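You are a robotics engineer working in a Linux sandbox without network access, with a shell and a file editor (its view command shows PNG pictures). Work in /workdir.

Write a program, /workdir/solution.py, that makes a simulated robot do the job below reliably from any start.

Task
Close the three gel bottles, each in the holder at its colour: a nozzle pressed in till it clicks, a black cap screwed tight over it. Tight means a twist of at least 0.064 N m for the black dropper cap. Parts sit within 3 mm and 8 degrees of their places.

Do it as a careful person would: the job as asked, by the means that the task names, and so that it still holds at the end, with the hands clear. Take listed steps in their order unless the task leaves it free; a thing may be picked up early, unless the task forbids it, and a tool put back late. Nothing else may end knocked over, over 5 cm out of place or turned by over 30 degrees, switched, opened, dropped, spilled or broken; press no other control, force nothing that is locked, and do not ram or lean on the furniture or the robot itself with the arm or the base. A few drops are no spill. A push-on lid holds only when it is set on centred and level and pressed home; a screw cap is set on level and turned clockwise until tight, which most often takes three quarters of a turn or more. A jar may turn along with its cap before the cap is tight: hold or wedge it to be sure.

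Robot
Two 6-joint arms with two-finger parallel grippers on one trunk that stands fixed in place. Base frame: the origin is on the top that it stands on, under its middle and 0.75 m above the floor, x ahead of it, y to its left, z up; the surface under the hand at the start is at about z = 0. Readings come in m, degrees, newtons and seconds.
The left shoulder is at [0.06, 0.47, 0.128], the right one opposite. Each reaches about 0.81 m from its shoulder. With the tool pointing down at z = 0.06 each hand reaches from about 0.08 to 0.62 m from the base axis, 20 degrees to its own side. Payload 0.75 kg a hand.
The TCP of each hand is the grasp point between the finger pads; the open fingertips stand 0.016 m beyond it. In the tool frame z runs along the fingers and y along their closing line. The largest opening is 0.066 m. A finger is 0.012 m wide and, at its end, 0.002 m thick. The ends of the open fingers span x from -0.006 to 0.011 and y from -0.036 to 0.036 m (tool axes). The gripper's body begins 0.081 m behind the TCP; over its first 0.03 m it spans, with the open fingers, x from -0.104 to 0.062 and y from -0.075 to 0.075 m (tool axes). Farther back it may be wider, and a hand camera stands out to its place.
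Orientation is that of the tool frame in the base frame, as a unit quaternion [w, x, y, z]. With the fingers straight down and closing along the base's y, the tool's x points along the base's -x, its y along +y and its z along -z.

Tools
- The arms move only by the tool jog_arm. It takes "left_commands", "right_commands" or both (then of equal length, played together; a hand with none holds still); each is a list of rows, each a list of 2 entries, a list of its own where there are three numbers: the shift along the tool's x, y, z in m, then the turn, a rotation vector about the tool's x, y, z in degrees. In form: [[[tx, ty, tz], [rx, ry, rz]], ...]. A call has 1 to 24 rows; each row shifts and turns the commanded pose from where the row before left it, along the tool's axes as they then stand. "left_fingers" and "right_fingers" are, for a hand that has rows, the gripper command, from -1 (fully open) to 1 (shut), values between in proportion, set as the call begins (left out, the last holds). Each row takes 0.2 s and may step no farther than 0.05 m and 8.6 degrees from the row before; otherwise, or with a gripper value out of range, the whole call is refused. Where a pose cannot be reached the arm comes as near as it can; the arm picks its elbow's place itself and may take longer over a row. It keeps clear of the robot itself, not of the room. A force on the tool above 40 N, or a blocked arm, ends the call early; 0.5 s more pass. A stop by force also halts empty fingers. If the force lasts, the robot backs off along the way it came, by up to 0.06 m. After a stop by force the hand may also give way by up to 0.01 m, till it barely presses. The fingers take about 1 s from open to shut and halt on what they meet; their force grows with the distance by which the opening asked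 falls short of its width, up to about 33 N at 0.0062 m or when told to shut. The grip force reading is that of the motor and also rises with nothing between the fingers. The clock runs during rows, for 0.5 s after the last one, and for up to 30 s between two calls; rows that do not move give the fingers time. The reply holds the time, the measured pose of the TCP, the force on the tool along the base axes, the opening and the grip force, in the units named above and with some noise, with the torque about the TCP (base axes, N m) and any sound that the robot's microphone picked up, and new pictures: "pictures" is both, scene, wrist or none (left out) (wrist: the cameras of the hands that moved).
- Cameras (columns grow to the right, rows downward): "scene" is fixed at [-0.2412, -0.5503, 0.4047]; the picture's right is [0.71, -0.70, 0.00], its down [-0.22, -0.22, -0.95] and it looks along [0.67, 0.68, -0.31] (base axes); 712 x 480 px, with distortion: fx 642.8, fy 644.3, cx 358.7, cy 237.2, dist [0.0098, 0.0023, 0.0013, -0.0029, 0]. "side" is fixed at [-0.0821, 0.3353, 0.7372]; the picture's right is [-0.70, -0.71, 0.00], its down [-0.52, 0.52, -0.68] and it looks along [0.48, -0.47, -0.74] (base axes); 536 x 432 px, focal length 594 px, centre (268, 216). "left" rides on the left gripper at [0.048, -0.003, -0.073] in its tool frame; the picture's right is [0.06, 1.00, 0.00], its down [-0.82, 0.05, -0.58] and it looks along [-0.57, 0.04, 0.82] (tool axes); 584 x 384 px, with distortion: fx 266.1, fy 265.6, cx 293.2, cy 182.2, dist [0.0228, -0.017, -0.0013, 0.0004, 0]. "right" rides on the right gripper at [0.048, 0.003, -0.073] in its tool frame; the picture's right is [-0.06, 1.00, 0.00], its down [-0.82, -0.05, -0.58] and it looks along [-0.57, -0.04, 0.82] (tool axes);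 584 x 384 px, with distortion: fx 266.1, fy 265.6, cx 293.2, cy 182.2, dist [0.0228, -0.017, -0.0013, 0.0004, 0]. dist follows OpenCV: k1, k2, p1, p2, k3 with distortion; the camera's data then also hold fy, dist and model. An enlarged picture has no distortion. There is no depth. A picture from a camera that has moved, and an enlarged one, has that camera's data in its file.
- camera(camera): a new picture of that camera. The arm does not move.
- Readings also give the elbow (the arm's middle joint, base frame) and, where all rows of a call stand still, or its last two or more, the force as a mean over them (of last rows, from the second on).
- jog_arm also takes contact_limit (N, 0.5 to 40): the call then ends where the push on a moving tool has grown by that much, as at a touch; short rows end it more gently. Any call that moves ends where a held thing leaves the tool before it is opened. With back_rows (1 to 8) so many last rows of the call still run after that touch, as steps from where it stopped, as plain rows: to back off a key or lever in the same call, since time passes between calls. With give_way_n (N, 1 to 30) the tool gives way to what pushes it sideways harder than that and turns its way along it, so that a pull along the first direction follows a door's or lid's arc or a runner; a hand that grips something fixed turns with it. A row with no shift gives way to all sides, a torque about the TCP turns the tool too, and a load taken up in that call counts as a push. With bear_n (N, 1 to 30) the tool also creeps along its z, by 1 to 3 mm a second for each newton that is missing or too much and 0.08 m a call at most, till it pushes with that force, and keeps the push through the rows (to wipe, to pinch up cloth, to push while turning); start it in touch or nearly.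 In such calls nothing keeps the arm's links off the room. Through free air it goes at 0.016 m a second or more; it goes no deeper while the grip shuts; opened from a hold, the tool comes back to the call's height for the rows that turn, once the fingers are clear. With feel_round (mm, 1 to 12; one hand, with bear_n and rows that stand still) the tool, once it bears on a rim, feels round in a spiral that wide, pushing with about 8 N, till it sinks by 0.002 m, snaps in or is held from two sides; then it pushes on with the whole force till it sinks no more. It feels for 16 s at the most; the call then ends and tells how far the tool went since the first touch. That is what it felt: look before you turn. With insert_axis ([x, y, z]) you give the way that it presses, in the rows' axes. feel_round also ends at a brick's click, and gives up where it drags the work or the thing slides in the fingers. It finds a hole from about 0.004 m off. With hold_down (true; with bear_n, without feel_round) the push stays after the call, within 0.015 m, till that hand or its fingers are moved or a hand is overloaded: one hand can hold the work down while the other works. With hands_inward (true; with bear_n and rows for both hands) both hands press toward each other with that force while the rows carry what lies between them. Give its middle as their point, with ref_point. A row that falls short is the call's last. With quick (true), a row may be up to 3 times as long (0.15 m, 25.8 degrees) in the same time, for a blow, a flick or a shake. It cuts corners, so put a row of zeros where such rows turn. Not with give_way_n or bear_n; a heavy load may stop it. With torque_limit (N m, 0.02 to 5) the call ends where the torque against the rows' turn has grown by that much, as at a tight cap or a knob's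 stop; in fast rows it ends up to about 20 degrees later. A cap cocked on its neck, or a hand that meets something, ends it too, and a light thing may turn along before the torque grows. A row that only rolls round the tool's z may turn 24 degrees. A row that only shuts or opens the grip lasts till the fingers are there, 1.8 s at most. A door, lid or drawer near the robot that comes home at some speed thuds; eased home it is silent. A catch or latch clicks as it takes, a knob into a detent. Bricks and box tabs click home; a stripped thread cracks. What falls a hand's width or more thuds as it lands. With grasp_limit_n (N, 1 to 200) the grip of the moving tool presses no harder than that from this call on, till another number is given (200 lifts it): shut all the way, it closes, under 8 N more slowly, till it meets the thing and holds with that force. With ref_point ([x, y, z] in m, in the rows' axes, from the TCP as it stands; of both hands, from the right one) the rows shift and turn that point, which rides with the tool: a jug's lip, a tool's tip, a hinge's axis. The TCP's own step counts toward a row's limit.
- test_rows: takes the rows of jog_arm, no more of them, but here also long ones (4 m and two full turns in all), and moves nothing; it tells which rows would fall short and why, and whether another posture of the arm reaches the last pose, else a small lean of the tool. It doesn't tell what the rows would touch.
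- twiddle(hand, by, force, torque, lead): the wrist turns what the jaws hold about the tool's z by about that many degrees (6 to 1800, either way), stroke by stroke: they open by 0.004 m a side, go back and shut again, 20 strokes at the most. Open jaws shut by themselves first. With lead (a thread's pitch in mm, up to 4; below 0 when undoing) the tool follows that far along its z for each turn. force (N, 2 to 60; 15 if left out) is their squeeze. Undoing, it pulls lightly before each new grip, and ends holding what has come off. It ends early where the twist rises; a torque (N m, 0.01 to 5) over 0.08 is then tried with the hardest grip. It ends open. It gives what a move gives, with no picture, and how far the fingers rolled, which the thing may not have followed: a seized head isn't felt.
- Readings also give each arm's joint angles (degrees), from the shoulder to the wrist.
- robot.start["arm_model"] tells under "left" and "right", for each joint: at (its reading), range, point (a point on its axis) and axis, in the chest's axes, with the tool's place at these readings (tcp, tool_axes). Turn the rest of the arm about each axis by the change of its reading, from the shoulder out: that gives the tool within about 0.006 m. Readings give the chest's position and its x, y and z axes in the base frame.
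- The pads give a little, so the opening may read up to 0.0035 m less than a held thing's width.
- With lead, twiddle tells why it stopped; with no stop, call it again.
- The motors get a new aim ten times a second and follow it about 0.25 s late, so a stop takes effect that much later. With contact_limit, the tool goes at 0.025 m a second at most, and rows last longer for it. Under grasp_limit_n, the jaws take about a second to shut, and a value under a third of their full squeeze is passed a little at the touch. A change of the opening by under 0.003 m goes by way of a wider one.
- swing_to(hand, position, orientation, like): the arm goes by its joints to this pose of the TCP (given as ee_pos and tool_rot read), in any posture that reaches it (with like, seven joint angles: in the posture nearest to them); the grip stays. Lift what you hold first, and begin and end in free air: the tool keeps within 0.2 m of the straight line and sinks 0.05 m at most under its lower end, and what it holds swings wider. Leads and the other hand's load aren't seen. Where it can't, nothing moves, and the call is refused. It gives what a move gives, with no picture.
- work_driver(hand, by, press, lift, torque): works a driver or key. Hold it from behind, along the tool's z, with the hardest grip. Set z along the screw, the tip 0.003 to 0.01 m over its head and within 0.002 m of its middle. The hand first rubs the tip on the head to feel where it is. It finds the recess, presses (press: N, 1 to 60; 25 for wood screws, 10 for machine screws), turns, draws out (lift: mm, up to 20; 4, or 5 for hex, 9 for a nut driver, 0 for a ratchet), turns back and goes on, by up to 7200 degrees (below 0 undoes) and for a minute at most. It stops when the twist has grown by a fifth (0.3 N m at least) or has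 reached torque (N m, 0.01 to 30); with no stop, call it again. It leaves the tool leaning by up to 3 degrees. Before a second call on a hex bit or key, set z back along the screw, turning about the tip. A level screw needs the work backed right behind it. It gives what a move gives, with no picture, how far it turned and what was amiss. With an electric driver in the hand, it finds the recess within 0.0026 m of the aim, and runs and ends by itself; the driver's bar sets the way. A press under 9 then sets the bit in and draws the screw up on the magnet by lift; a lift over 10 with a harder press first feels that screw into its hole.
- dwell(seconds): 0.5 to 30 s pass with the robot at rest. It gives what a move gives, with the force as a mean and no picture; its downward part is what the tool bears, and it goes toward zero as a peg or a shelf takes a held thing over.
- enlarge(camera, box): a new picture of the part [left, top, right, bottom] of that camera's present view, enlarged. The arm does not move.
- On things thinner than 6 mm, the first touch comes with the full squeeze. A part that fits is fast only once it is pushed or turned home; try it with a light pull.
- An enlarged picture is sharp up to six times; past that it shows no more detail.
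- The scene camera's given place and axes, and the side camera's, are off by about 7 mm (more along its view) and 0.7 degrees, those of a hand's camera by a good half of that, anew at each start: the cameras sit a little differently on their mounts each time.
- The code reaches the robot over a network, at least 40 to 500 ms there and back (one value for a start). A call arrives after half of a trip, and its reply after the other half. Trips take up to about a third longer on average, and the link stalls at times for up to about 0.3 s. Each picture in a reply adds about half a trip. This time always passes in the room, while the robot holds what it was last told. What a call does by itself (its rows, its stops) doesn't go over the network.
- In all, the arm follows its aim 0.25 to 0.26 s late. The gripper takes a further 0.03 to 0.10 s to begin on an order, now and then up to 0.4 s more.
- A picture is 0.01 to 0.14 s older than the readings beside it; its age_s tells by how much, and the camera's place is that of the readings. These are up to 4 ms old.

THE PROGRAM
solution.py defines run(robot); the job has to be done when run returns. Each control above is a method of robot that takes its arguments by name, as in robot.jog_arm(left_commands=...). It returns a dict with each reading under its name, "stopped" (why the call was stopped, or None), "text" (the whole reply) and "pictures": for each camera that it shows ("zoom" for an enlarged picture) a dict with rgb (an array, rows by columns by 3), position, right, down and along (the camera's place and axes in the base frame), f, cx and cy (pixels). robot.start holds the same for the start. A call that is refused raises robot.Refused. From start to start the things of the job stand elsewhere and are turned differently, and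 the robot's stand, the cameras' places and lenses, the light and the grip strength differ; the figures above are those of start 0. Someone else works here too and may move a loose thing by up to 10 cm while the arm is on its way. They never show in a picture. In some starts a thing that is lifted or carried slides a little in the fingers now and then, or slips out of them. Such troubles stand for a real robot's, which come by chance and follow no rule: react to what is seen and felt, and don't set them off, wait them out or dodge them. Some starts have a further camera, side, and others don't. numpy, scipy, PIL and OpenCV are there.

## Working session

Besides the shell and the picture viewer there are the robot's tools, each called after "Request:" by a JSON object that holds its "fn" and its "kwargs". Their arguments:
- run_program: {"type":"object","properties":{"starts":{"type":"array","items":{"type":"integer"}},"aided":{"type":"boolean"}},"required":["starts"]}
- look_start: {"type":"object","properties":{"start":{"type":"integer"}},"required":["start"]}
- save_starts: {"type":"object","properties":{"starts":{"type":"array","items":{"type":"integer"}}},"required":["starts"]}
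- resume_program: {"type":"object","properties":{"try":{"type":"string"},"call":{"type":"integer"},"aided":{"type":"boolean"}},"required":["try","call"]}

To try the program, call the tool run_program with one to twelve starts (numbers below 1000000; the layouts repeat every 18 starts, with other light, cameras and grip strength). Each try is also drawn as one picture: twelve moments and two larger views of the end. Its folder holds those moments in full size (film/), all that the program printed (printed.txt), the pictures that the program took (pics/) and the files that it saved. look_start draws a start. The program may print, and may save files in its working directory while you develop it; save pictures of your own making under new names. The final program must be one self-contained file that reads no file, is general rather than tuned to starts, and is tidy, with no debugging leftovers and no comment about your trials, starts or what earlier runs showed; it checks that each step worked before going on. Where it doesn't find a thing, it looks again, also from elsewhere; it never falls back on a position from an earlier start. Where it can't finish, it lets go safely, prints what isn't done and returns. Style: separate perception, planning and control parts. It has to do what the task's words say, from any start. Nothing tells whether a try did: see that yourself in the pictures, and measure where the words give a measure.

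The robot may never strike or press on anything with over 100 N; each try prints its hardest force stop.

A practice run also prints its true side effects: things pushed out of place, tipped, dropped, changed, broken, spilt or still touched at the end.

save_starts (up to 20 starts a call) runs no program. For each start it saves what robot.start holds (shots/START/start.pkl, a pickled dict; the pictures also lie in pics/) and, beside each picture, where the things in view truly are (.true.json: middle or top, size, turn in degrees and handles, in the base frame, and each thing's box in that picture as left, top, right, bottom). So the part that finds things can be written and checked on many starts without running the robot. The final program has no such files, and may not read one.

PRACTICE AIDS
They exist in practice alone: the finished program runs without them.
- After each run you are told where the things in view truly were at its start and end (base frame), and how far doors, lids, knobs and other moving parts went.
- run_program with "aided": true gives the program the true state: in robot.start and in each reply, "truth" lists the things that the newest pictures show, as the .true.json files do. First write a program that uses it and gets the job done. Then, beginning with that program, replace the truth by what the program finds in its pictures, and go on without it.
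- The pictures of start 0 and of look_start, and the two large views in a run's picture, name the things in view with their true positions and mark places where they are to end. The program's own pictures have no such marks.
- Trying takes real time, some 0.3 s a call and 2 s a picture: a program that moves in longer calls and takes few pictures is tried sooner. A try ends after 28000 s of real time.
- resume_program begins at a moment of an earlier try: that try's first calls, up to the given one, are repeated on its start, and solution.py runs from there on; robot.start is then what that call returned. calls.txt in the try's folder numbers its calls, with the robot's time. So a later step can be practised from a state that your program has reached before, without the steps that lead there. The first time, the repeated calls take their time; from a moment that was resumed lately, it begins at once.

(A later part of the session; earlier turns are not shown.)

```bash
cd /workdir; cat dev/src/30_planning* dev/src/40_control*
```

```text
# ======================================================================================
# Planning
# ======================================================================================

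HOVER = 55 * MM             # length of the straight way to and from a grip
FAR = 30 * MM               # clearances beyond this are all alike
TIGHT = 2.5 * MM            # least clearance on a slow, straight way

# Boxes in the tool frame (x, y and z ranges): rail, motor, and the two camera housings.
HAND_BOXES = np.array([[(-24, 30), (-75, 75), (-96, -72)], [(-35, 12), (-20, 20), (-130, -96)],
                       [(-108, -55), (-21, 21), (-135, -95)], [(20, 62), (-10, 10), (-90, -68)]]) * MM


def box_skin(ranges):
    """Points spread over a box's faces."""
    grid = np.stack(np.meshgrid(*(np.linspace(a, b, int((b - a) / (15 * MM)) + 2) for a, b in ranges)), -1)
    points = grid.reshape(-1, 3)
    return points[np.isclose(points[:, :, None], ranges).any((1, 2))]


def finger_skin():
    points = []
    for z in np.array([15.6, 10, 4, -3, -10, -20, -32, -45, -58]) * MM:
        x0, x1, y0, y1 = (np.interp(-z, -FINGER_SECTIONS[:, 0], column) for column in FINGER_SECTIONS.T[1:])
        points += [(x, y, z) for x in np.linspace(x0, x1, 3 if z > -15 * MM else 4) for y in (y0, y1)]
    return np.array(points)


FINGER_SKIN = finger_skin()
BODY_SKIN = np.vstack([box_skin(ranges) for ranges in HAND_BOXES])
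CAMERA_CORNERS = np.array(list(itertools.product(*HAND_BOXES[2])))


def ready_opening(kind):
    return kind.width + 12 * MM


class Room:
    """The things that a hand must keep clear of, as boxes with rounded upright edges."""

    def __init__(self, scene=None, without=(), hands=()):
        self.things = []
        self.add(np.eye(4), (0.104, 0.104), 0, 0.035, corner=0.052)
        self.add(np.eye(4), (0.084, 0.084), 0, 0.1, corner=0.042)
        self.add(np.eye(4), (0.05, 0.05), 0, 0.9, corner=0.025)
        for y in (0.47, -0.47):
            self.add(level_frame(0.03, y, 0), (0.26, 0.21), 0, 0.03, corner=0.04)
            self.add(level_frame(0.06, y, 0), (0.216, 0.216), 0, 0.1, corner=0.108)
            self.add(level_frame(0.06, y, 0), (0.16, 0.16), 0, 0.2, corner=0.08)
        self.add(level_frame(0.32, -0.7, 0), (0.6, 0.45), 0, 0.09)
        for hand in hands:
            self.add(hand, (0.23, 0.23), -0.26, 0.02, corner=0.115)
        if scene is None:
            self.add(level_frame(0.3, 0, 0), (1.0, 1.0), 0, 0.12)
            self.add(level_frame(0.6, 0, 0), (0.2, 0.7), 0, 0.27)
            return
        self.add(scene.board, BOARD_SIZE, -0.1, BOARD_TOP, give=1.5 * MM)
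        self.add(scene.board @ level_frame(0, RACK_AHEAD, 0), RACK_SIZE, 0, RACK_TOP, give=1 * MM)
        self.add(scene.holder, HOLDER_SIZE, 0, HOLDER_TOP)
        if scene.leaflet is not None:
            face = scene.leaflet @ LEAFLET_FACE @ level_frame(0, LEAFLET_SIZE[1] / 2, 0)
            self.add(face, LEAFLET_SIZE, -0.1, 0)
        for part in scene.parts:
            if part not in without:
                self.add_part(part)

    def add(self, pose, size, low, high, corner=0.0, give=0.0):
        corners = apply(pose, np.vstack([rectangle(z, size) for z in (low, high)]))
        self.things.append((inverse(pose @ frame(position=UP * (low + high) / 2)),
                            np.r_[size, high - low] / 2, corner, give, corners.min(0), corners.max(0)))

    def add_part(self, part):
        kind = part.kind
        shoulder, neck = {BOTTLE: (60 * MM, 10 * MM), NOZZLE: (20 * MM, 4 * MM), CAP: (28 * MM, 8.5 * MM)}[kind]
        self.add(part.pose, (2 * kind.radius,) * 2, 0, shoulder, corner=3 * MM if kind.square else kind.radius)
        self.add(part.pose, (2 * neck,) * 2, 0, kind.length, corner=neck)

    def distance(self, points, reach=FAR, table=True):
        """From each of a list of points to the nearest thing; only right up to reach."""
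        nearest = points[:, 2] + 1.5 * MM if table else np.full(len(points), reach)
        x, y, z = np.ascontiguousarray(points.T)
        for back, half, corner, give, low, high in self.things:
            near = np.flatnonzero((z < high[2] + reach) & (y > low[1] - reach) & (y < high[1] + reach)
                                  & (x > low[0] - reach) & (x < high[0] + reach))
            out = np.abs(apply(back, points[near])) - half + (corner, corner, 0)
            flat = np.hypot(*np.maximum(out[:, :2], 0).T) + np.minimum(out[:, :2].max(1), 0) - corner
            gap = np.maximum(np.maximum(flat, out[:, 2]), np.hypot(np.maximum(flat, 0), np.maximum(out[:, 2], 0)))
            nearest[near] = np.minimum(nearest[near], gap + give)
        return nearest

    def clearance(self, model, q, opening, load=np.zeros((0, 3))):
        """How far an arm stays from everything, and from itself, at each of a list of readings."""
        if not len(q):
            return np.zeros(0)
        tool, elbow, wrist, _ = model.chain.links(model.true_joints(q))
        fingers = np.vstack([finger(FINGER_SKIN, opening, side) for side in (1, -1)])
        skin = apply(tool, np.vstack([fingers, BODY_SKIN, load]))
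        padding = np.r_[(FINGER_SKIN[0, 2] - fingers[:, 2]) * 0.03, [3 * MM] * len(BODY_SKIN), np.zeros(len(load))]
        gaps = self.distance(skin.reshape(-1, 3)).reshape(len(q), -1) - padding
        forearm = wrist[:, None] + np.linspace(0, 1, 11)[:, None] * (elbow - wrist)[:, None]
        limbs = np.concatenate([apply(tool, np.outer([-0.13, -0.16, -0.19], UP)), forearm], 1)
        limb_gaps = self.distance(limbs.reshape(-1, 3), 0.08).reshape(len(q), -1) - 0.042
        own = np.linalg.norm(apply(tool, CAMERA_CORNERS)[:, :, None] - forearm[:, None], axis=-1).min((1, 2)) - 0.025
        return np.minimum.reduce([gaps.min(1), limb_gaps.min(1), own, np.full(len(q), FAR)])


def joint_room(model, q):
    """The angle to the nearest joint limit, a stretched elbow or a straight wrist; NaN out of reach."""
    low, high = model.chain.limits.T
    return np.minimum(q - np.maximum(low, np.array([-180, -180, 24, -180, 15, -180]) * DEG), high - q).min(-1)


def strain(model, room, poses, opening):
    """What it costs to hold the tool at each of these poses; infinite where it cannot be there."""
    q = model.joints(poses)
    spare, cost = joint_room(model, q), np.full(len(poses), np.inf)
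    able = np.flatnonzero(spare > 3 * DEG)
    gap = room.clearance(model, q[able], opening)
    cost[able] = np.where(gap < TIGHT, np.inf, np.maximum(12 * MM - gap, 0) / (4 * MM))
    return cost + np.nan_to_num(np.maximum(25 * DEG - spare, 0) / (12 * DEG) + np.abs(q[:, 5]) / 8)


def backed_off(poses, length=HOVER):
    return poses @ frame(position=-UP * length)


def between(a, b):
    """Joint angles from a to b, in small steps."""
    return np.linspace(a, b, int((np.abs(b - a) / (1, 1, 1, 2, 2, 4)).max() / (1.2 * DEG)) + 2)


def straight(model, start, end, step=3 * MM):
    """Readings that take the tool in a straight line from one pose to another."""
    return model.joints(line(start, end, step, 8 * step))


def route(model, room, start, end, opening, load=np.zeros((0, 3))):
    """Joint angles that lead from start to end: up, across by way of one stop if need be, and down."""
    spare = min(joint_room(model, start) - 2 * DEG, 0)

    def gap(path):
        return room.clearance(model, path, opening, load).min() if (joint_room(model, path) > spare).all() else -np.inf

    def rises(q):
        pose = model.pose(q)
        least = min(gap(q[None]), TIGHT) - 0.5 * MM
        paths = [np.vstack([q, straight(model, pose, shifted(pose, UP * height), 10 * MM)])
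                 for height in (0.0, 0.025, 0.05, 0.08, 0.12)]
        return paths[:1] + [path for path in paths[1:] if np.isfinite(path).all() and gap(path) > least]

    def over(x, y, z):
        return model.joints(frame(DOWN, (x, y * np.sign(model.chain.shoulder[1]), z)))

    ends = sorted(itertools.product(rises(start), rises(end)), key=lambda pair: len(pair[0]) + len(pair[1]))
    stops = [np.r_[over(x, y, z)[:5], (start[5] + end[5]) / 2]
             for z in (0.2, 0.27) for y in (0.1, 0.25) for x in (0.24, 0.32, 0.17)]
    for margin in (18 * MM, 8 * MM):
        for up, down in ends:
            if gap(np.array([up[-1], down[-1]])) > margin and gap(between(up[-1], down[-1])) > margin:
                return [up, between(up[-1], down[-1]), down[::-1]]
    up, down = ends[-1]
    midway = (up[-1] + down[-1]) / 2
    for margin in (8 * MM, min(gap(np.array([up[-1], down[-1]])), 5 * MM) - 1 * MM):
        for stop in sorted([midway] + stops, key=lambda q: np.abs(q - midway).sum()):
            across = [between(up[-1], stop), between(stop, down[-1])]
            if gap(np.vstack(across)) > max(margin, 0):
                return [up, *across, down[::-1]]
    return None


def grip_pose(kind, slant=0.0, height=None, depth=GRIP_DEPTH):
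    """The tool's pose in a part's frame, the fingers closing along its y and slanting from its axis."""
    sideways = min(abs(slant) / (40 * DEG), 1)
    height = height or np.interp(sideways, (0, 1), kind.grip_heights)
    off_centre = 2.5 * MM * (sideways if kind is CAP else 1)
    return frame(about(1, slant) @ DOWN, height * UP) @ frame(position=(-off_centre, 0, -depth))


def centred(pose, planned):
    """A part's pose in the tool frame once the closing fingers have squared it up as planned."""
    swing = turn_vector(pose[:3, :3] @ planned[:3, :3].T)[1]
    pads = apply(inverse(planned), UP * GRIP_DEPTH)
    slide = (apply(pose, pads) - UP * GRIP_DEPTH) * (1, 0, 1)
    return nudged(planned, np.r_[slide, 0, swing, 0], UP * GRIP_DEPTH)


def unspun(target, grip):
    """A held part's pose in a frame that was planned for fingers which close along its y."""
    return target @ frame(about(2, np.pi / 2 - np.arctan2(grip[1, 1], grip[0, 1])))


def resting(kind, spot, yaws, tilt):
    """Poses of a part whose bulk is over a spot and whose lowest point is on it."""
    lowest = (kind.solid.corners @ about(1, tilt)[2]).min()
    rotations = about(2, yaws) @ about(1, tilt)
    return frame(rotations, spot - UP * lowest - rotations[..., 2] * kind.bulk * (1, 1, 0))


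@dataclass
class Move:
    """One pick and place. The part's frame is first spun about its axis so that the fingers close along its y."""
    side: str
    spin: float
    slant: float
    grip: np.ndarray        # the tool's pose in the spun frame
    opening: float          # of the fingers on their way to the part
    cost: float
    target: np.ndarray = None
    last: bool = False


class Planner:
    """Finds the next move that brings a part nearer to its seat: straight there, or by way of the table."""

    YAWS = np.arange(0, 360, 15) * DEG

    def __init__(self, models, scene, part, colour, parked):
        self.models, self.scene, self.part, self.kind = models, scene, part, part.kind
        self.seat = scene.seat(part.kind, colour)
        self.rooms = {side: Room(scene, [part], [parked[other] for other in SIDES if other != side]) for side in SIDES}
        self.spots = self.free_spots()
        self.seatings = {side: self.best_seating(side, Room(scene, [part, *scene.stacks[colour]])) for side in SIDES}

    def rate(self, side, poses, opening, room=None):
        """The cost of gripping or letting go at these poses, the ways there and back included."""
        model, room = self.models[side], room or self.rooms[side]
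        tilt, roll = np.pi - lean(poses), np.abs(np.arcsin(poses[:, 2, 1]))
        cost = np.where((tilt < 62 * DEG) & (roll < 32 * DEG), (tilt / (40 * DEG)) ** 2 + roll / (10 * DEG), np.inf)
        for way, width, share in ((poses, opening, 1), (backed_off(poses, HOVER / 2), opening, 0.1),
                                  (backed_off(poses), WIDE_OPEN, 0.3), (shifted(poses, UP * HOVER), opening, 0.3)):
            able = np.isfinite(cost)
            cost[able] += share * strain(model, room, way[able], width)
        return cost + 3 * self.failures(poses)

    def failures(self, poses):
        """How often a step has gone wrong at each of these tool poses. Those nearby count in part."""
        steps = inverse(np.reshape(self.scene.failed, (-1, 1, 4, 4))) @ poses
        angles = np.arccos(np.clip(np.trace(steps, axis1=-2, axis2=-1) / 2 - 1, -1, 1))
        return np.maximum(1 - angles / (40 * DEG) - np.linalg.norm(steps[..., :3, 3], axis=-1) / 0.06, 0).sum(0)

    def styles(self, part, makeshift):
        """Ways to close the fingers on a part: spins, height and depth of the grip, and the opening to begin with."""
        kind, level = self.kind, np.arctan2(part.pose[2, 1], part.pose[2, 0])
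        on_faces = np.arange(4) * np.pi / 2
        for height, width in ((None, kind.width),) + kind.makeshifts * makeshift:
            opening = width + 9 * MM if makeshift else ready_opening(kind)
            if not (kind.square and width == kind.width):
                yield self.YAWS + level, height, GRIP_DEPTH, opening
                continue
            yield on_faces, height, GRIP_DEPTH, opening
            if makeshift:
                yield on_faces, height, GRIP_DEPTH + 8 * MM, opening
            if not part.upright and abs(wrap(level, np.pi / 2)) > 18 * DEG:
                yield on_faces[::2] + level, height, GRIP_DEPTH - 3 * MM, opening + 11 * MM

    def picks(self, part, makeshift):
        """The best grip on a part for each hand and slant."""
        found = []
        for spins, height, depth, opening in self.styles(part, makeshift):
            steepest = 80 if opening < self.kind.width else 120
            slants = np.array([0, -15, 15, -30, 30] if part.upright else range(-steepest, steepest + 1, 4)) * DEG
            grips = np.array([grip_pose(self.kind, slant, height, depth) for slant in slants])
            poses = (part.pose @ frame(about(2, spins)) @ grips[:, None]).reshape(-1, 4, 4)
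            hopeless = self.failures(poses) > 1.5
            for side in SIDES:
                costs = np.where(hopeless, np.inf, self.rate(side, poses, opening)).reshape(len(slants), -1)
                found += [Move(side, spins[cost.argmin()], slant, grip, opening, cost.min() + bool(height))
                          for slant, grip, cost in zip(slants, grips, costs) if np.isfinite(cost.min())]
        best = {(move.side, move.slant): move for move in sorted(found, key=lambda move: -move.cost)}
        return sorted(best.values(), key=lambda move: move.cost)

    def best_seating(self, side, room):
        targets = self.seat @ frame(about(2, np.arange(4) * np.pi / 2 if self.kind.square else self.YAWS))
        grips = targets @ grip_pose(self.kind)
        costs = self.rate(side, grips, ready_opening(self.kind), room)
        costs += 0.1 * strain(self.models[side], room, backed_off(grips, HOVER + 15 * MM), self.kind.width)
        return costs.min(), targets[costs.argmin()]

    def free_spots(self):
        """Level places to put a part down, roomy ones near its seat first."""
        grid = np.array([(x, y, 0.0) for x in np.arange(0.12, 0.48, 0.02) for y in np.arange(-0.38, 0.39, 0.02)])
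        reach = self.kind.length - self.kind.bulk + 5 * MM
        floors = np.array([[self.scene.floor(point + shift) for shift in lattice(reach, 0, reach)] for point in grid])
        grid = (grid + UP * floors[:, :1])[(np.ptp(floors, axis=1) == 0) & (floors[:, 0] <= BOARD_TOP)]
        room = Room(self.scene, [self.part])
        room.things = [thing for thing in room.things if thing[-1][2] > BOARD_TOP + MM]
        space = room.distance(grid * (1, 1, 0) + UP * 0.015, 0.1, table=False)
        merits = np.minimum(space, reach + 0.03) - 0.1 * np.linalg.norm(grid - self.seat[:3, 3], axis=1)
        merits[(space < reach + 8 * MM) | ~free_ground(self.scene, grid)] = -np.inf
        for place in self.scene.blocked:
            merits[np.linalg.norm((grid - place)[:, :2], axis=1) < 0.05] = -np.inf
        spots = []
        while np.isfinite(merits.max()) and len(spots) < 20:
            spots.append(grid[merits.argmax()])
            merits[np.linalg.norm(grid - spots[-1], axis=1) < 0.065] = -np.inf
        return spots

    def puts(self, picks, spot, tilts, yaws):
        """Moves that leave the part on a spot at one of these tilts, the easiest first."""
        targets = np.concatenate([resting(self.kind, spot, yaws, tilt) for tilt in tilts])
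        extra = np.minimum(lean(targets), 20 * DEG) / (10 * DEG)
        moves = []
        for pick in picks:
            costs = pick.cost + extra + self.rate(pick.side, targets @ pick.grip, pick.opening)
            moves += [replace(pick, cost=cost, target=target) for cost, target in zip(costs, targets) if cost < np.inf]
        return sorted(moves, key=lambda move: move.cost)

    def stagings(self, part, picks, lying):
        """Moves worth trying that stand the part on a free spot, or else lay it down there."""
        if lying:
            picks = [pick for side in SIDES for pick in [pick for pick in picks if pick.side == side][:2]]
            for spot in self.spots[:8]:
                moves = self.puts(picks, spot, (self.kind.lying, -self.kind.lying), self.YAWS[::3])
                headings = {}
                for move in moves:
                    headings.setdefault(tuple(np.round(move.target[:2, 2], 2)), move)
                yield from headings.values()
        else:
            picks = [pick for pick in picks if abs(pick.slant) < 61 * DEG]
            slack = 0.0 if part.upright else self.kind.rights_itself
            best = [move for spot in self.spots
                    for move in self.puts(picks, spot, sorted({-slack, 0.0, slack}), self.YAWS[::2])[:1]]
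            yield from sorted(best, key=lambda move: round(move.cost))

    def search(self, part, depth, makeshift=False):
        picks = self.picks(part, makeshift)
        direct = [replace(pick, cost=pick.cost + self.seatings[pick.side][0], target=self.seatings[pick.side][1],
                          last=True) for pick in picks if part.upright and pick.slant == 0 and not makeshift]
        direct = min(direct, key=lambda move: move.cost, default=None)
        if direct and np.isfinite(direct.cost):
            return direct
        for lying in (False, True)[:min(depth, 1 if part.upright else 2)]:
            for move in self.stagings(part, picks, lying):
                pose = move.target if lying else level_frame(*move.target[:3, 3], heading(move.target))
                if self.search(replace(part, pose=pose), depth - 1):
                    return move
        return None

    def resting_place(self, side, grip, opening):
        """Where to put the part down with the grip that a hand has on it: upright if that can be."""
        for tilt in (0.0, self.kind.lying, -self.kind.lying):
            targets = np.concatenate([resting(self.kind, spot, self.YAWS[::2], tilt) for spot in self.spots[:8]])
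            targets = unspun(targets, grip)
            costs = self.rate(side, targets @ grip, opening) + np.arange(len(targets)) / 50
            if np.isfinite(costs.min()):
                return targets[costs.argmin()]
        return None

    def next_move(self):
        if all(cost == np.inf for cost, _ in self.seatings.values()):
            return None
        moves = (self.search(self.part, depth, makeshift) for makeshift in (False, True) for depth in (1, 2))
        return next(filter(None, moves), None)


def viewpoints(model, room, point, distance):
    """Readings from which a hand's camera has a point clear of the fingers, and the ways it then looks."""
    ahead = model.mount[:3, 3] + distance * np.array([-np.sin(17 * DEG), 0, np.cos(17 * DEG)])
    rotations = np.concatenate([about(2, Planner.YAWS) @ DOWN @ about(1, tilt * DEG) for tilt in (0, 15, -15, -30)])
    poses = frame(rotations, point) @ frame(position=-ahead)
    costs = strain(model, room, poses, WIDE_OPEN) + (np.pi - lean(poses)) / (40 * DEG)
    able = costs < 3.5
    return model.joints(poses[able]), unit(point - (poses[able] @ model.mount)[:, :3, 3]), costs[able]


def stroke_range(model, room, q, opening):
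    """How far the tool can roll about its z from where it is: anticlockwise (below zero) and clockwise."""
    ends = []
    for way in (-1, 1):
        rolls = way * np.arange(0, 361, 5) * DEG
        path = q + np.outer(rolls, np.eye(6)[5] * model.chain.sign)
        free = (np.abs(path[:, 5]) < 165 * DEG) & (room.clearance(model, path, opening) > 4 * MM)
        ends.append(rolls[np.argmin(free[1:])])
    return ends


# ======================================================================================
# Control
# ======================================================================================

STILL = [[0, 0, 0], [0, 0, 0]]
LONGEST_ROW = (49 * MM, 8.5 * DEG)


class Trouble(Exception):
    """A step did not work out."""


class NoWay(Trouble):
    """There is no room for a move."""


def paced(chain, path, pace):
    """Joint angles along a path, one set for each row, that start and end gently."""
    poses = chain.pose(path)
    steps = inverse(poses[:-1]) @ poses[1:]
    lengths = np.maximum(np.linalg.norm(steps[:, :3, 3], axis=1) / (35 * MM),
                         np.linalg.norm(turn_vector(steps[:, :3, :3]), axis=1) / (7.5 * DEG))
    marks = np.r_[0, np.cumsum(lengths + 1e-9)]
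    for count in itertools.count(1):
        row = np.arange(count)
        strides = np.minimum(pace, np.minimum(0.3 * (row + 1), 0.04 * 2.2 ** np.minimum(count - 1 - row, 5)))
        if strides.sum() >= marks[-1]:
            reached = np.cumsum(strides) * marks[-1] / strides.sum()
            return np.array([np.interp(reached, marks, angles) for angles in path.T]).T


def ramp(start, end, rows):
    return list(np.linspace(start, end, rows + 1)[1:])


class Arm:
    """Drives one arm. Its joints are springs between aim and reading, and friction gives each some play."""

    STIFFNESS = np.array([43, 265, 227, 10, 37, 10.0])      # N m per radian
    SHOULDER, WRIST = [1], [3, 4]

    def __init__(self, robot, side):
        self.robot, self.side, self.model = robot, side, ArmModel(robot.start, side)
        self.slack, self.sounds = np.zeros(6), ""
        self.note(robot.start)

    def note(self, reply):
        self.reply, self.opening = reply, reply[f"{self.side}_opening"]
        self.sounds += str(reply.get("heard") or "")
        self.q = self.model.chain.joints(tool_reading(reply, self.side))

    @property
    def pose(self):
        return self.model.pose(self.q)

    @property
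    def aims(self):
        return self.q + self.slack

    @property
    def twist(self):
        """The torque with which the wrist turns the tool clockwise about its z, friction included."""
        return -np.dot(self.reply[f"{self.side}_wrist_torque"], self.pose[:3, 2])

    def steady_twist(self):
        """The mean of a few readings of the twist."""
        twists = []
        for _ in range(4):
            self.aim([self.aims] * 2)
            twists.append(self.twist)
        return np.mean(twists)

    def lever(self, q):
        return np.linalg.norm((self.model.chain.links(q)[2] - self.model.chain.shoulder)[:2])

    def sag(self, q):
        """How far the joints' aims lead them at the middle of their play."""
        return np.array([0, 0.5 - 2.75 * self.lever(q), -0.55, 0, 0.12, 0]) * DEG

    def play(self, q):
        return np.array([0.15, max(0.3, 1.7 * self.lever(q)), 0.42, 0.2, 0.2, 0.2]) * DEG

    def jog(self, rows, opening=None, **options):
        if opening is not None:
            options[f"{self.side}_fingers"] = float(np.clip(1 - 2 * opening / WIDE_OPEN, -1, 1))
        try:
            self.note(self.robot.jog_arm(**{f"{self.side}_commands": rows}, **options))
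        except self.robot.Refused as refusal:
            raise Trouble(f"the {self.side} arm refused to move: {refusal}") from refusal

    def aim(self, aims, **options):
        """Lead the joints' aims from where they are through a list of others."""
        poses = self.model.chain.pose(np.array([q + self.sag(q) for q in (self.aims, *aims)]))
        poses = np.concatenate([poses[:1]] + [line(*ends, *LONGEST_ROW) for ends in zip(poses, poses[1:])])
        rows = [[step[:3, 3].round(7).tolist(), (turn_vector(step[:3, :3]) / DEG).round(5).tolist()]
                for step in inverse(poses[:-1]) @ poses[1:]]
        for first in range(0, len(rows), 24):
            self.jog(rows[first:first + 24], **options)
            if self.reply["stopped"]:
                self.slack = -self.sag(self.q)
                raise Trouble(f"the {self.side} arm stopped: {self.reply['stopped']}")
            if "out of reach" in self.reply["text"]:
                self.slack = np.zeros(6)
                raise NoWay(f"the {self.side} arm is in its own way")
        self.slack = aims[-1] - self.q

    def follow(self, *paths, pace=1.0, free=True):
        """Move along joint paths. In free air the joints are known to end at the edge of their play."""
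        aims, q, slack = [], self.q, self.slack
        for path in paths:
            for stop in paced(self.model.chain, np.vstack([q, path]), pace):
                q, slack = stop, np.clip(slack + 25 * (stop - q), -self.play(stop), self.play(stop))
                aims.append(q + slack)
        self.aim(aims)
        if free:
            self.slack = slack

    def slide(self, pose, pace=0.3, free=True):
        """Move the tool in a straight line."""
        path = straight(self.model, self.pose, pose)
        if not (joint_room(self.model, path) > 0).all():
            raise NoWay(f"the {self.side} arm cannot reach")
        self.follow(path, pace=pace, free=free)

    def approach(self, pose):
        """Move the tool in a straight line, and give way if it is held up by something."""
        self.slide(pose, pace=0.2)
        if (pose - self.pose)[:3, 3] @ pose[:3, 2] > 7 * MM:
            self.relax()
            raise Trouble(f"something is in the way of the {self.side} hand")

    def retreat(self, pose):
        """Move the tool in a straight line as far as the arm reaches."""
        path, spare = straight(self.model, self.pose, pose), min(joint_room(self.model, self.q), 0) - DEG
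        path = path[np.logical_and.accumulate(joint_room(self.model, path) > spare)]
        if len(path):
            with contextlib.suppress(NoWay):
                self.follow(path, pace=0.3)

    def rest(self):
        self.aim([self.aims] * 3)

    def relax(self):
        self.aim(ramp(self.aims, self.q, 2))

    def trim(self, point, target, across, up):
        """Bring a point that rides on the tool near a target by short pulses of the wrist and the shoulder."""
        self.relax()
        allowed = np.array([across, across, up])
        for leniency in np.r_[1, 1, 1, np.linspace(1, 2, 9)]:
            self.slack = np.zeros(6)
            here = apply(self.pose, point)
            miss = (target - here) / allowed
            if max(np.hypot(*miss[:2]), abs(miss[2])) < leniency:
                break
            slopes = self.model.chain.jacobian(self.model.true_joints(self.q), here) / allowed[:, None]
            for joints in (self.WRIST, self.WRIST + self.SHOULDER):
                step = np.zeros(6)
                step[joints] = np.linalg.lstsq(slopes[:, joints], miss, rcond=None)[0]
                if np.abs(miss - slopes @ step).max() < 0.9:
                    break
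            step[np.abs(step) * np.linalg.norm(slopes, axis=0) < 0.4] = 0
            beyond = self.q + step + np.sign(step) * (self.play(self.q) - 0.06 * DEG)
            self.aim([*ramp(self.q, beyond, 3), beyond, beyond, self.q + step])

    def way_down(self, point):
        """How a point that rides on the tool moves for each metre that the shoulder lowers it."""
        way = self.model.chain.jacobian(self.model.true_joints(self.q), apply(self.pose, point))[:, 1]
        return -way / way[2]

    def lower(self, depth):
        """Sink by the shoulder alone, which keeps the other joints stuck where they are."""
        reach = self.model.chain.jacobian(self.q, self.pose[:3, 3])[2, 1]
        goal = self.aims
        goal[1] = self.q[1] - depth / reach + self.play(self.q)[1]
        self.aim(ramp(self.aims, goal, 4))

    def press(self, force, rows=4):
        """Push straight down on what the tool rests on."""
        torques = -force * self.model.chain.jacobian(self.q, self.pose[:3, 3])[2]
        self.aim(ramp(self.aims, self.q + torques / self.STIFFNESS + np.clip(torques, -1, 1) * self.play(self.q), rows))

    def bear(self, force):
        """Push down till the tool sinks no more."""
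        for _ in range(5):
            height = self.pose[2, 3]
            self.press(force)
            if height - self.pose[2, 3] < 0.7 * MM:
                break

    def roll(self, angle):
        """Turn the tool clockwise about its z by the last joint alone, and wait for a steady reading."""
        goal = self.aims
        goal[5] += self.model.chain.sign * angle
        self.aim(ramp(self.aims, goal, int(abs(angle) / (8 * DEG)) + 1) + [goal] * 2)

    def grip(self, opening, force=200):
        aims = self.aims
        self.jog([STILL], opening, grasp_limit_n=force)
        self.slack = aims - self.q

    def look(self):
        self.aim([self.aims], pictures="wrist")
        return self.model.place(View(self.reply, self.side))
```

```bash
cd /workdir; cat dev/src/50_job*
```

```text
# ======================================================================================
# The job
# ======================================================================================

# Tool poses of the left hand for a look around (x, y, z, yaw, tilt); the right hand's mirror them.
SWEEP = [(0.16, 0.38, 0.21, -70, 20), (0.36, 0.38, 0.21, -90, 0), (0.36, 0.22, 0.21, -90, 0),
         (0.38, 0.10, 0.22, 180, 0), (0.16, 0.12, 0.21, -90, -10), (0.12, 0.24, 0.21, -30, 0),
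         (0.28, 0.10, 0.23, 0, -10), (0.34, 0.04, 0.21, 90, -10)]
SWEEP_VARIANTS = [(0, 0, 0, 0, 0), (0, 0.03, -0.03, 35, 0), (0.02, 0.02, 0.03, -35, 10)]
PARKED = (0.24, 0.40, 0.26, 0, 0)

# Where to try the mouth of a pocket or a neck, in tool axes from where it was seen.
TRIALS = np.array([(0, 0, 0), (1.4, 0, 0), (-1.4, 0, 0), (0, 1.2, 0), (0, -1.2, 0), (2.8, 0, 0), (-2.8, 0, 0)]) * MM

THREAD = 720 * DEG          # length of the cap's thread
TIGHT_TWIST = 0.11          # N m beyond friction: well over what is asked, and less than turns the holder
ENOUGH_TWIST = 0.075        # does as well if the twist will not grow any further
RISING_TWIST = 0.04
TROUBLES = 12               # mishaps that are put up with for each kind of part
MOVES = 40                  # moves that are spent on each kind of part at most


def mirrored(side, x, y, z, yaw, tilt):
    sign = 1 if side == "left" else -1
    return frame(about(2, sign * yaw * DEG) @ DOWN @ about(1, -tilt * DEG), (x, sign * y, z))


@dataclass
class Hold:
    """A part between an arm's fingers, and its pose in the tool frame."""
    arm: Arm
    part: Part
    pose: np.ndarray
    origin: np.ndarray      # where it was picked up
    engaged: bool = False   # on its seat, where lifting it might take the bottle along

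    @property
    def load(self):
        return apply(self.pose, self.part.kind.solid.corners[:, ::4].reshape(-1, 3))

    def located(self):
        self.part.pose = self.arm.pose @ self.pose
        return self.part

    def tool_for(self, target):
        return target @ inverse(self.pose)

    def height_over(self, target):
        return self.located().pose[2, 3] - target[2, 3]

    def feel(self):
        """Check the opening. It also tells whether a bottle is held by its faces or across its corners."""
        kind, opening = self.part.kind, self.arm.opening
        if not kind.held_openings[0] < opening < kind.held_openings[1]:
            raise Trouble(f"the {self.part} is not firmly between the fingers")
        if kind.square and opening > 0.8 * kind.width:
            roll = np.arctan2(self.pose[1, 1], self.pose[1, 0]) - (opening > 1.15 * kind.width) * np.pi / 4
            self.pose = self.pose @ frame(about(2, wrap(roll, np.pi / 2)))

    def look(self):
        """Check how the part lies in the fingers. Returns the picture without the part."""
        view = self.arm.look()
        self.feel()
        seen = in_hand(self.located(), view)
        if seen.score < 0.5:
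            raise Trouble(f"the {self.part} has turned in the fingers")
        self.pose = inverse(view.tool) @ seen.pose
        return masked([view], [self.located()])[0]


class Job:
    def __init__(self, robot):
        self.arms = {side: Arm(robot, side) for side in SIDES}
        self.models = {side: arm.model for side, arm in self.arms.items()}
        self.parked = {side: mirrored(side, *PARKED) for side in SIDES}
        self.variants = itertools.cycle(SWEEP_VARIANTS)
        self.scene = None
        self.hold = None
        self.focus = None       # where to look after a mishap; None for everywhere

    # ---- Getting about

    def room(self, arm, without=()):
        return Room(self.scene, without, [self.parked[side] for side in SIDES if side != arm.side])

    def planner(self, part, colour):
        return Planner(self.models, self.scene, part, colour, self.parked)

    def go(self, arm, q):
        load = self.hold.load if self.hold and self.hold.arm is arm else np.zeros((0, 3))
        paths = route(arm.model, self.room(arm), arm.q, q, arm.opening, load) if np.isfinite(q).all() else None
        if paths is None:
            raise NoWay(f"no free way for the {arm.side} arm")
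        arm.follow(*(path for path in paths if len(path) > 1))

    def park(self, arm):
        if np.linalg.norm(arm.pose[:3, 3] - self.parked[arm.side][:3, 3]) > 0.03:
            self.go(arm, arm.model.joints(self.parked[arm.side]))

    def take(self, side):
        """One arm, once the other is out of its way."""
        self.park(self.arms[SIDES[side == "left"]])
        return self.arms[side]

    def withdraw(self, arm):
        """Open the fingers a little, back them off, and open them wide."""
        arm.relax()
        arm.grip(min(arm.opening + 13 * MM, WIDE_OPEN))
        arm.retreat(backed_off(arm.pose))
        arm.grip(WIDE_OPEN)

    # ---- Looking

    def picture_from(self, arm, q):
        """A list of one picture, or of none if the arm cannot get there."""
        try:
            self.go(arm, q)
        except NoWay:
            return []
        return masked([arm.look()], [self.hold.located()] if self.hold else [])

    def look_at(self, point, distance, count, side=None):
        """Pictures of a point from differing sides."""
        views = []
        for side in [side] if side else SIDES[::1 if point[1] > 0 else -1]:
            arm = self.arms[side]
            places, ways, costs = viewpoints(arm.model, self.room(arm), point, distance)
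            while len(views) < count and np.isfinite(costs).any():
                best = (costs + 0.3 * np.abs(places - arm.q).max(1)).argmin()
                costs = costs + 8 * np.maximum(0.7 - np.linalg.norm(ways - ways[best], axis=1), 0)
                costs[best] = np.inf
                views += self.picture_from(self.take(side), places[best])
        return views

    def sweep(self):
        """Pictures of the whole table, each time from somewhat different places."""
        views, variant = [], next(self.variants)
        for side in SIDES:
            arm = self.take(side)
            for place in np.add(SWEEP, variant):
                views += self.picture_from(arm, arm.model.joints(mirrored(side, *place)))
        return views

    def survey(self):
        """Calibrate the arms and find everything."""
        for _ in SWEEP_VARIANTS:
            views = self.sweep()
            for pair in holder_dots(views)[:1]:
                for side in SIDES[::-1]:
                    views += self.look_at(pair.holder[:3, 3] + UP * HOLDER_TOP, 0.25, 2, side)
                self.scene = Calibration(self.models, views).solve()
            if self.scene:
                break
            for model in self.models.values():
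                model.errors = np.zeros(9)
        else:
            raise Trouble("the holder cannot be found")
        review(self.scene, views)
        for _ in SWEEP_VARIANTS[1:]:
            if self.scene.missing():
                views += self.sweep()
                review(self.scene, views)

    def look_closer(self, part):
        """Make sure how a part lies."""
        self.focus = part.middle
        views = self.look_at(part.middle, 0.17, 3)
        seen = settle(scan(part, views, 2 * part.kind.detail, 2 * MM), views, self.scene) if views[1:] else part
        if seen.score < part.kind.sure - 0.1:
            seen = max(seen, examine(part.kind, part.colour, part.middle, views, self.scene), key=lambda p: p.score)
        self.update(part, seen if seen.score > LIKELY else None)

    def update(self, part, seen):
        """Note where a loose part has been seen, or that it is gone."""
        if not seen:
            self.scene.loose.remove(part)
            self.scene.vacant.append(part.middle)
            raise Trouble(f"the {part} is not where it was")
        part.pose, part.score = seen.pose, seen.score

    # ---- Picking and putting

    def choose(self, kind):
        """The next part to move, the colour of its stack, and the move."""
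        pairs = [(part, colour) for colour in self.scene.lacking(kind) for part in self.scene.loose
                 if part.kind is kind and part.colour in (None, colour)]
        pairs.sort(key=lambda pair: (not pair[0].upright,
                                     np.linalg.norm(pair[0].middle - self.scene.seat(kind, pair[1])[:3, 3])))
        for part in dict.fromkeys(part for part, _ in pairs):
            if not (part.upright and part.score > LIKELY or self.scene.seated(part)):
                self.look_closer(part)
            for colour in [colour for other, colour in pairs if other is part]:
                move = self.planner(part, colour).next_move()
                if move:
                    return part, colour, move
        self.focus = None
        raise Trouble(f"there is no way to grip a {kind.name}" if pairs else f"a {kind.name} is missing")

    @contextlib.contextmanager
    def attempt(self, tool):
        """Note a tool pose as one to avoid, should the steps that use it go wrong."""
        try:
            yield
        except Trouble:
            self.scene.failed.append(tool)
            raise

    def grasp(self, part, move):
        arm, kind, pads = self.take(move.side), part.kind, UP * GRIP_DEPTH
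        grip = frame(about(2, move.spin)) @ move.grip
        self.focus = part.middle
        self.go(arm, arm.model.joints(backed_off(part.pose @ grip)))
        self.update(part, confirm(part, [arm.look()], self.scene))
        self.scene.loose.remove(part)
        arm.grip(move.opening)
        arm.approach(part.pose @ grip)
        arm.trim(pads, apply(part.pose @ grip, pads), 0.7 * MM, 1 * MM)
        hold = Hold(arm, part, centred(inverse(arm.pose) @ part.pose, inverse(grip)), part.pose)
        arm.grip(0, kind.squeeze)
        arm.sounds = ""
        hold.feel()
        if move.last and not -3.5 * MM < arm.opening - kind.width < 0.7 * MM:
            raise Trouble(f"the {part} is not gripped squarely")
        self.hold = hold

    def lift(self):
        arm = self.hold.arm
        arm.retreat(shifted(arm.pose, UP * HOVER))
        self.hold.look()

    def carry(self, tool):
        """Bring the hand with the held part to a pose. Returns a picture from there."""
        arm = self.hold.arm
        self.focus = tool[:3, 3]
        self.go(arm, arm.model.joints(tool))
        return self.hold.look()

    def put(self, target):
        """Set the held part down on the table or the board."""
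        hold = self.hold
        self.carry(hold.tool_for(shifted(target, UP * HOVER)))
        self.scene.blocked.append(target[:3, 3])
        hold.arm.approach(hold.tool_for(shifted(target, UP * 2 * MM)))
        self.scene.blocked.pop()
        self.set_down()

    def set_down(self):
        """Let the held part sink till it rests, and leave it there."""
        self.hold.arm.bear(2.5)
        part = self.hold.located()
        if lean(part.pose) < 20 * DEG:
            part.pose = level_frame(*part.middle[:2], self.scene.floor(part.middle), heading(part.pose))
        self.release(self.scene.loose)

    def release(self, pile):
        arm, part, self.hold = self.hold.arm, self.hold.part, None
        pile.append(part)
        self.withdraw(arm)

    # ---- Assembly

    def sight_seat(self, colour, yaw):
        """Hover beside the held part's seat, so that the camera looks down on it, and tell where it is."""
        hold, scene, kind = self.hold, self.scene, self.hold.part.kind
        for _ in range(3):
            tool = hold.tool_for(scene.seat(kind, colour) @ level_frame(0, 0, kind.mouth + 34 * MM, yaw))
            if kind is not BOTTLE:
                aside = np.array([tool @ frame(position=(-x * MM, 0, 0)) for x in (24, 16, 8, 0)])
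                tool = aside[(strain(hold.arm.model, self.room(hold.arm), aside, kind.width) + np.arange(4)).argmin()]
            view = self.carry(tool)
            if not (track_holder(scene, [view]) if kind is BOTTLE else track_stack(scene, colour, view)):
                break
            seat = scene.seat(kind, colour) @ frame(about(2, yaw))
            if np.linalg.norm((seat - hold.located().pose)[:2, 3]) < 40 * MM:
                return seat
        raise Trouble("the holder is not where it was")

    def insert(self, colour, target):
        """Lower the held part into its pocket, or into or over the bottle's neck."""
        hold, arm, kind = self.hold, self.hold.arm, self.hold.part.kind
        seat = self.sight_seat(colour, heading(inverse(self.scene.seat(kind, colour)) @ target))
        if np.pi - lean(hold.pose) > 12 * DEG:
            raise Trouble(f"the {hold.part} has turned in the fingers")
        if kind is not BOTTLE:
            arm.slide(hold.tool_for(shifted(seat, UP * (kind.mouth + 27 * MM))))
        foot, move = hold.pose[:3, 3], arm.approach
        for offset in TRIALS:
            move(hold.tool_for(shifted(seat, UP * (kind.mouth + 5 * MM))))
            mouth, move = apply(seat, UP * kind.mouth) + arm.pose[:3, :3] @ offset, arm.slide
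            arm.trim(foot, mouth - arm.way_down(foot) * 5 * MM, 0.5 * MM, 1.5 * MM)
            arm.lower(hold.height_over(seat) - kind.mouth + 2.5 * MM)
            arm.bear(3.5)
            hold.feel()
            if self.click_in(seat) if kind is NOZZLE else self.sink_in(seat):
                hold.engaged = True
                return
            arm.relax()
        raise Trouble(f"the {hold.part} does not go in")

    def sink_in(self, seat):
        """Let a bottle or a cap down till it rests. Tells whether it got in."""
        hold, kind = self.hold, self.hold.part.kind
        if kind.loose + 4 * MM < hold.height_over(seat) < kind.mouth - 3 * MM:
            hold.arm.slide(hold.tool_for(shifted(seat, UP * (kind.loose + 2 * MM))), pace=0.15, free=False)
            hold.arm.bear(3)
        return hold.height_over(seat) < 12 * MM

    def click_in(self, seat):
        """Press a nozzle till it clicks, and no harder. Tells whether it did; if not, it stands on the rim."""
        hold, arm = self.hold, self.hold.arm
        with contextlib.suppress(Trouble):
            for force in (9, 13, 17, 21, 25):
                if "snap" in arm.sounds or (force > 17 and hold.height_over(seat) > NOZZLE.mouth - 2 * MM):
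                    break
                arm.press(force)
        if "snap" not in arm.sounds and (hold.engaged or hold.height_over(seat) < NOZZLE.loose - 2 * MM):
            hold.engaged = True
            raise Trouble("the nozzle does not click")
        return "snap" in arm.sounds

    def stroke(self, room_to_turn, twists, step):
        """Turn the held cap step by step till it is tight or the wrist is at its end.

        Returns the twist that it bore if it is tight, else zero, and how far it was turned.
        """
        arm, turned_by, loaded = self.hold.arm, 0.0, 0
        for count in itertools.count():
            friction = np.median(twists)
            angle = 1.5 * DEG if np.mean(twists[-3:]) - friction > RISING_TWIST else step(turned_by)
            if turned_by + angle > room_to_turn:
                return 0.0, turned_by
            if count % 12 == 0:
                arm.press(3)
            arm.roll(angle)
            turned_by += angle
            twists.append(arm.twist)
            if arm.twist - friction > ENOUGH_TWIST:
                twist, loaded = arm.steady_twist() - friction, loaded + 1
                if twist > (TIGHT_TWIST if loaded < 12 else ENOUGH_TWIST):
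                    return twist, turned_by

    def wind_back(self, room):
        """Open the fingers, turn the hand back, and see the cap from two sides on the way."""
        hold, arm = self.hold, self.hold.arm
        cap = replace(hold.part, pose=level_frame(*hold.located().pose[:3, 3]))
        arm.relax()
        arm.grip(ready_opening(CAP))
        back, views = stroke_range(arm.model, room, arm.q, ready_opening(CAP))[0], []
        for angle in (min(back + np.pi, 0), max(back, -np.pi)):
            arm.roll(angle)
            views.append(arm.look())
        cap = refine(cap, views, spread(3 * MM, 0.5 * DEG))
        hold.pose = inverse(arm.pose) @ level_frame(*cap.pose[:3, 3])

    def regrip(self):
        """Close the fingers on the cap again, with the hand level and centred on it."""
        hold, arm, pads = self.hold, self.hold.arm, UP * GRIP_DEPTH
        cap = hold.located().pose
        middle = apply(cap, UP * CAP.grip_heights[0])
        if np.pi - lean(arm.pose) > 1.5 * DEG:
            arm.slide(frame(align(arm.pose[:3, 2], -UP) @ arm.pose[:3, :3], middle) @ frame(position=-pads), pace=0.1)
        arm.trim(pads, middle, 0.6 * MM, 2 * MM)
        hold.pose = inverse(arm.pose) @ cap
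        arm.grip(0, CAP.squeeze)
        hold.feel()

    def screw(self, colour):
        """Turn the held cap tight. If it grows tight before the thread is used up, a fresh grip must bear that out."""
        arm, twists, total, was_tight = self.hold.arm, [0.03] * 3, 0.0, False
        room = self.room(arm, self.scene.stacks[colour])

        def step(turned_by):
            near_end = was_tight and turned_by < 30 * DEG or -60 * DEG < total + turned_by - THREAD < 60 * DEG
            return (5 if near_end else 10) * DEG

        for _ in range(25):
            twist, angle = self.stroke(stroke_range(arm.model, room, arm.q, ready_opening(CAP))[1], twists, step)
            total += angle
            self.wind_back(room)
            if twist and (total > 0.92 * THREAD or was_tight and angle < 30 * DEG):
                if self.hold.height_over(self.scene.seat(CAP, colour)) < CAP.loose:
                    print(f"The {colour} bottle's cap is tight at {twist:.3f} N m.")
                    return
            if total > 2 * THREAD:
                break
            was_tight = twist > 0
            self.regrip()
        raise Trouble("the cap does not get tight")

    def advance(self, kind):
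        """Make one move: bring a part to its stack and fasten it there, or to a place from where that is easier."""
        part, colour, move = self.choose(kind)
        seated = self.scene.seated(part)
        with self.attempt(part.pose @ frame(about(2, move.spin)) @ move.grip):
            self.grasp(part, move)
        if seated:
            self.hold.engaged, colour = True, seated
            if kind is NOZZLE:
                self.click_in(self.scene.seat(kind, colour))
        else:
            self.lift()
            target = unspun(move.target, inverse(self.hold.pose))
            with self.attempt(move.target @ move.grip):
                if not move.last:
                    return self.put(target)
                self.insert(colour, target)
        if kind is NOZZLE:
            print(f"The {colour} bottle's nozzle has clicked in.")
        if kind is CAP:
            self.screw(colour)
        part.pose = self.scene.seat(kind, colour)
        self.release(self.scene.stacks[colour])

    # ---- The whole

    def get_clear(self):
        """Take the hands away from the work after a mishap."""
        if self.hold:
            arm = self.hold.arm
            arm.rest()
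            if arm.opening < 1.5 * MM:
                self.hold, self.focus = None, arm.pose[:3, 3]
            elif self.hold.engaged:
                self.hold.located()
                self.release(self.scene.loose)
            else:
                arm.retreat(shifted(arm.pose, UP * max(0.16 - arm.pose[2, 3], 0.01)))
        for arm in self.arms.values():
            if arm.opening < WIDE_OPEN - 2 * MM and not (self.hold and self.hold.arm is arm):
                self.withdraw(arm)

    def let_go(self):
        """Put down what is still held, on a free spot or else where it came from."""
        hold, arm = self.hold, self.hold.arm
        planner = self.planner(hold.part, hold.part.colour or COLOURS[0])
        target = planner.resting_place(arm.side, inverse(hold.pose), arm.opening + 12 * MM)
        target = hold.origin if target is None else target
        self.go(arm, arm.model.joints(hold.tool_for(shifted(target, UP * HOVER))))
        arm.slide(hold.tool_for(shifted(target, UP * 2 * MM)), pace=0.15, free=False)
        hold.part.score = 0.0
        self.set_down()

    def recover(self, thorough):
        """Get clear, look at how things are now, and put down what is still held."""
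        self.get_clear()
        side, views = self.hold and self.hold.arm.side, []
        if self.focus is not None:
            views = self.look_at(np.r_[self.focus[:2], HOLDER_TOP], 0.26, 4, side)
        if views:
            review(self.scene, views, self.hold and self.hold.part)
        if self.hold:
            self.let_go()
        elif thorough or not views or self.scene.missing():
            review(self.scene, views + self.sweep())

    def work(self):
        """Go on till every stack is complete. A kind of part that gives much trouble is left for later."""
        moves, troubles, in_a_row = Counter(), Counter(), 0

        def due():
            kinds = [kind for kind in KINDS
                     if self.scene.lacking(kind) and moves[kind] < MOVES and troubles[kind] < TROUBLES]
            return min(kinds, key=lambda kind: troubles[kind] // (TROUBLES // 2), default=None)

        while kind := due():
            try:
                if in_a_row:
                    self.recover(thorough=in_a_row > 1)
                    kind = due() or kind
                moves[kind] += 1
                self.advance(kind)
                in_a_row = 0
            except Trouble as trouble:
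                print(f"Looking again: {trouble}.")
                troubles[kind] += 1
                in_a_row += 1

    def retire(self):
        """Leave nothing in the hands, and the hands clear of everything."""
        for _ in range(3):
            try:
                self.get_clear()
                if self.hold:
                    self.let_go()
                for arm in self.arms.values():
                    self.park(arm)
                return
            except Trouble as trouble:
                print(f"Trying another way to leave: {trouble}.")

    def undone(self):
        stacks = self.scene.stacks if self.scene else dict.fromkeys(COLOURS, [])
        wants = ("is not in the holder", "has no nozzle clicked in", "has no cap screwed tight")
        return [f"the {colour} bottle {want}" for colour, stack in stacks.items() for want in wants[len(stack):]]


def run(robot):
    job = Job(robot)
    try:
        job.survey()
        job.work()
    except Trouble as trouble:
        print(f"Giving up: {trouble}.")
    job.retire()
    print(f"Not done: {'; '.join(job.undone())}." if job.undone() else "All three bottles are closed.")
```

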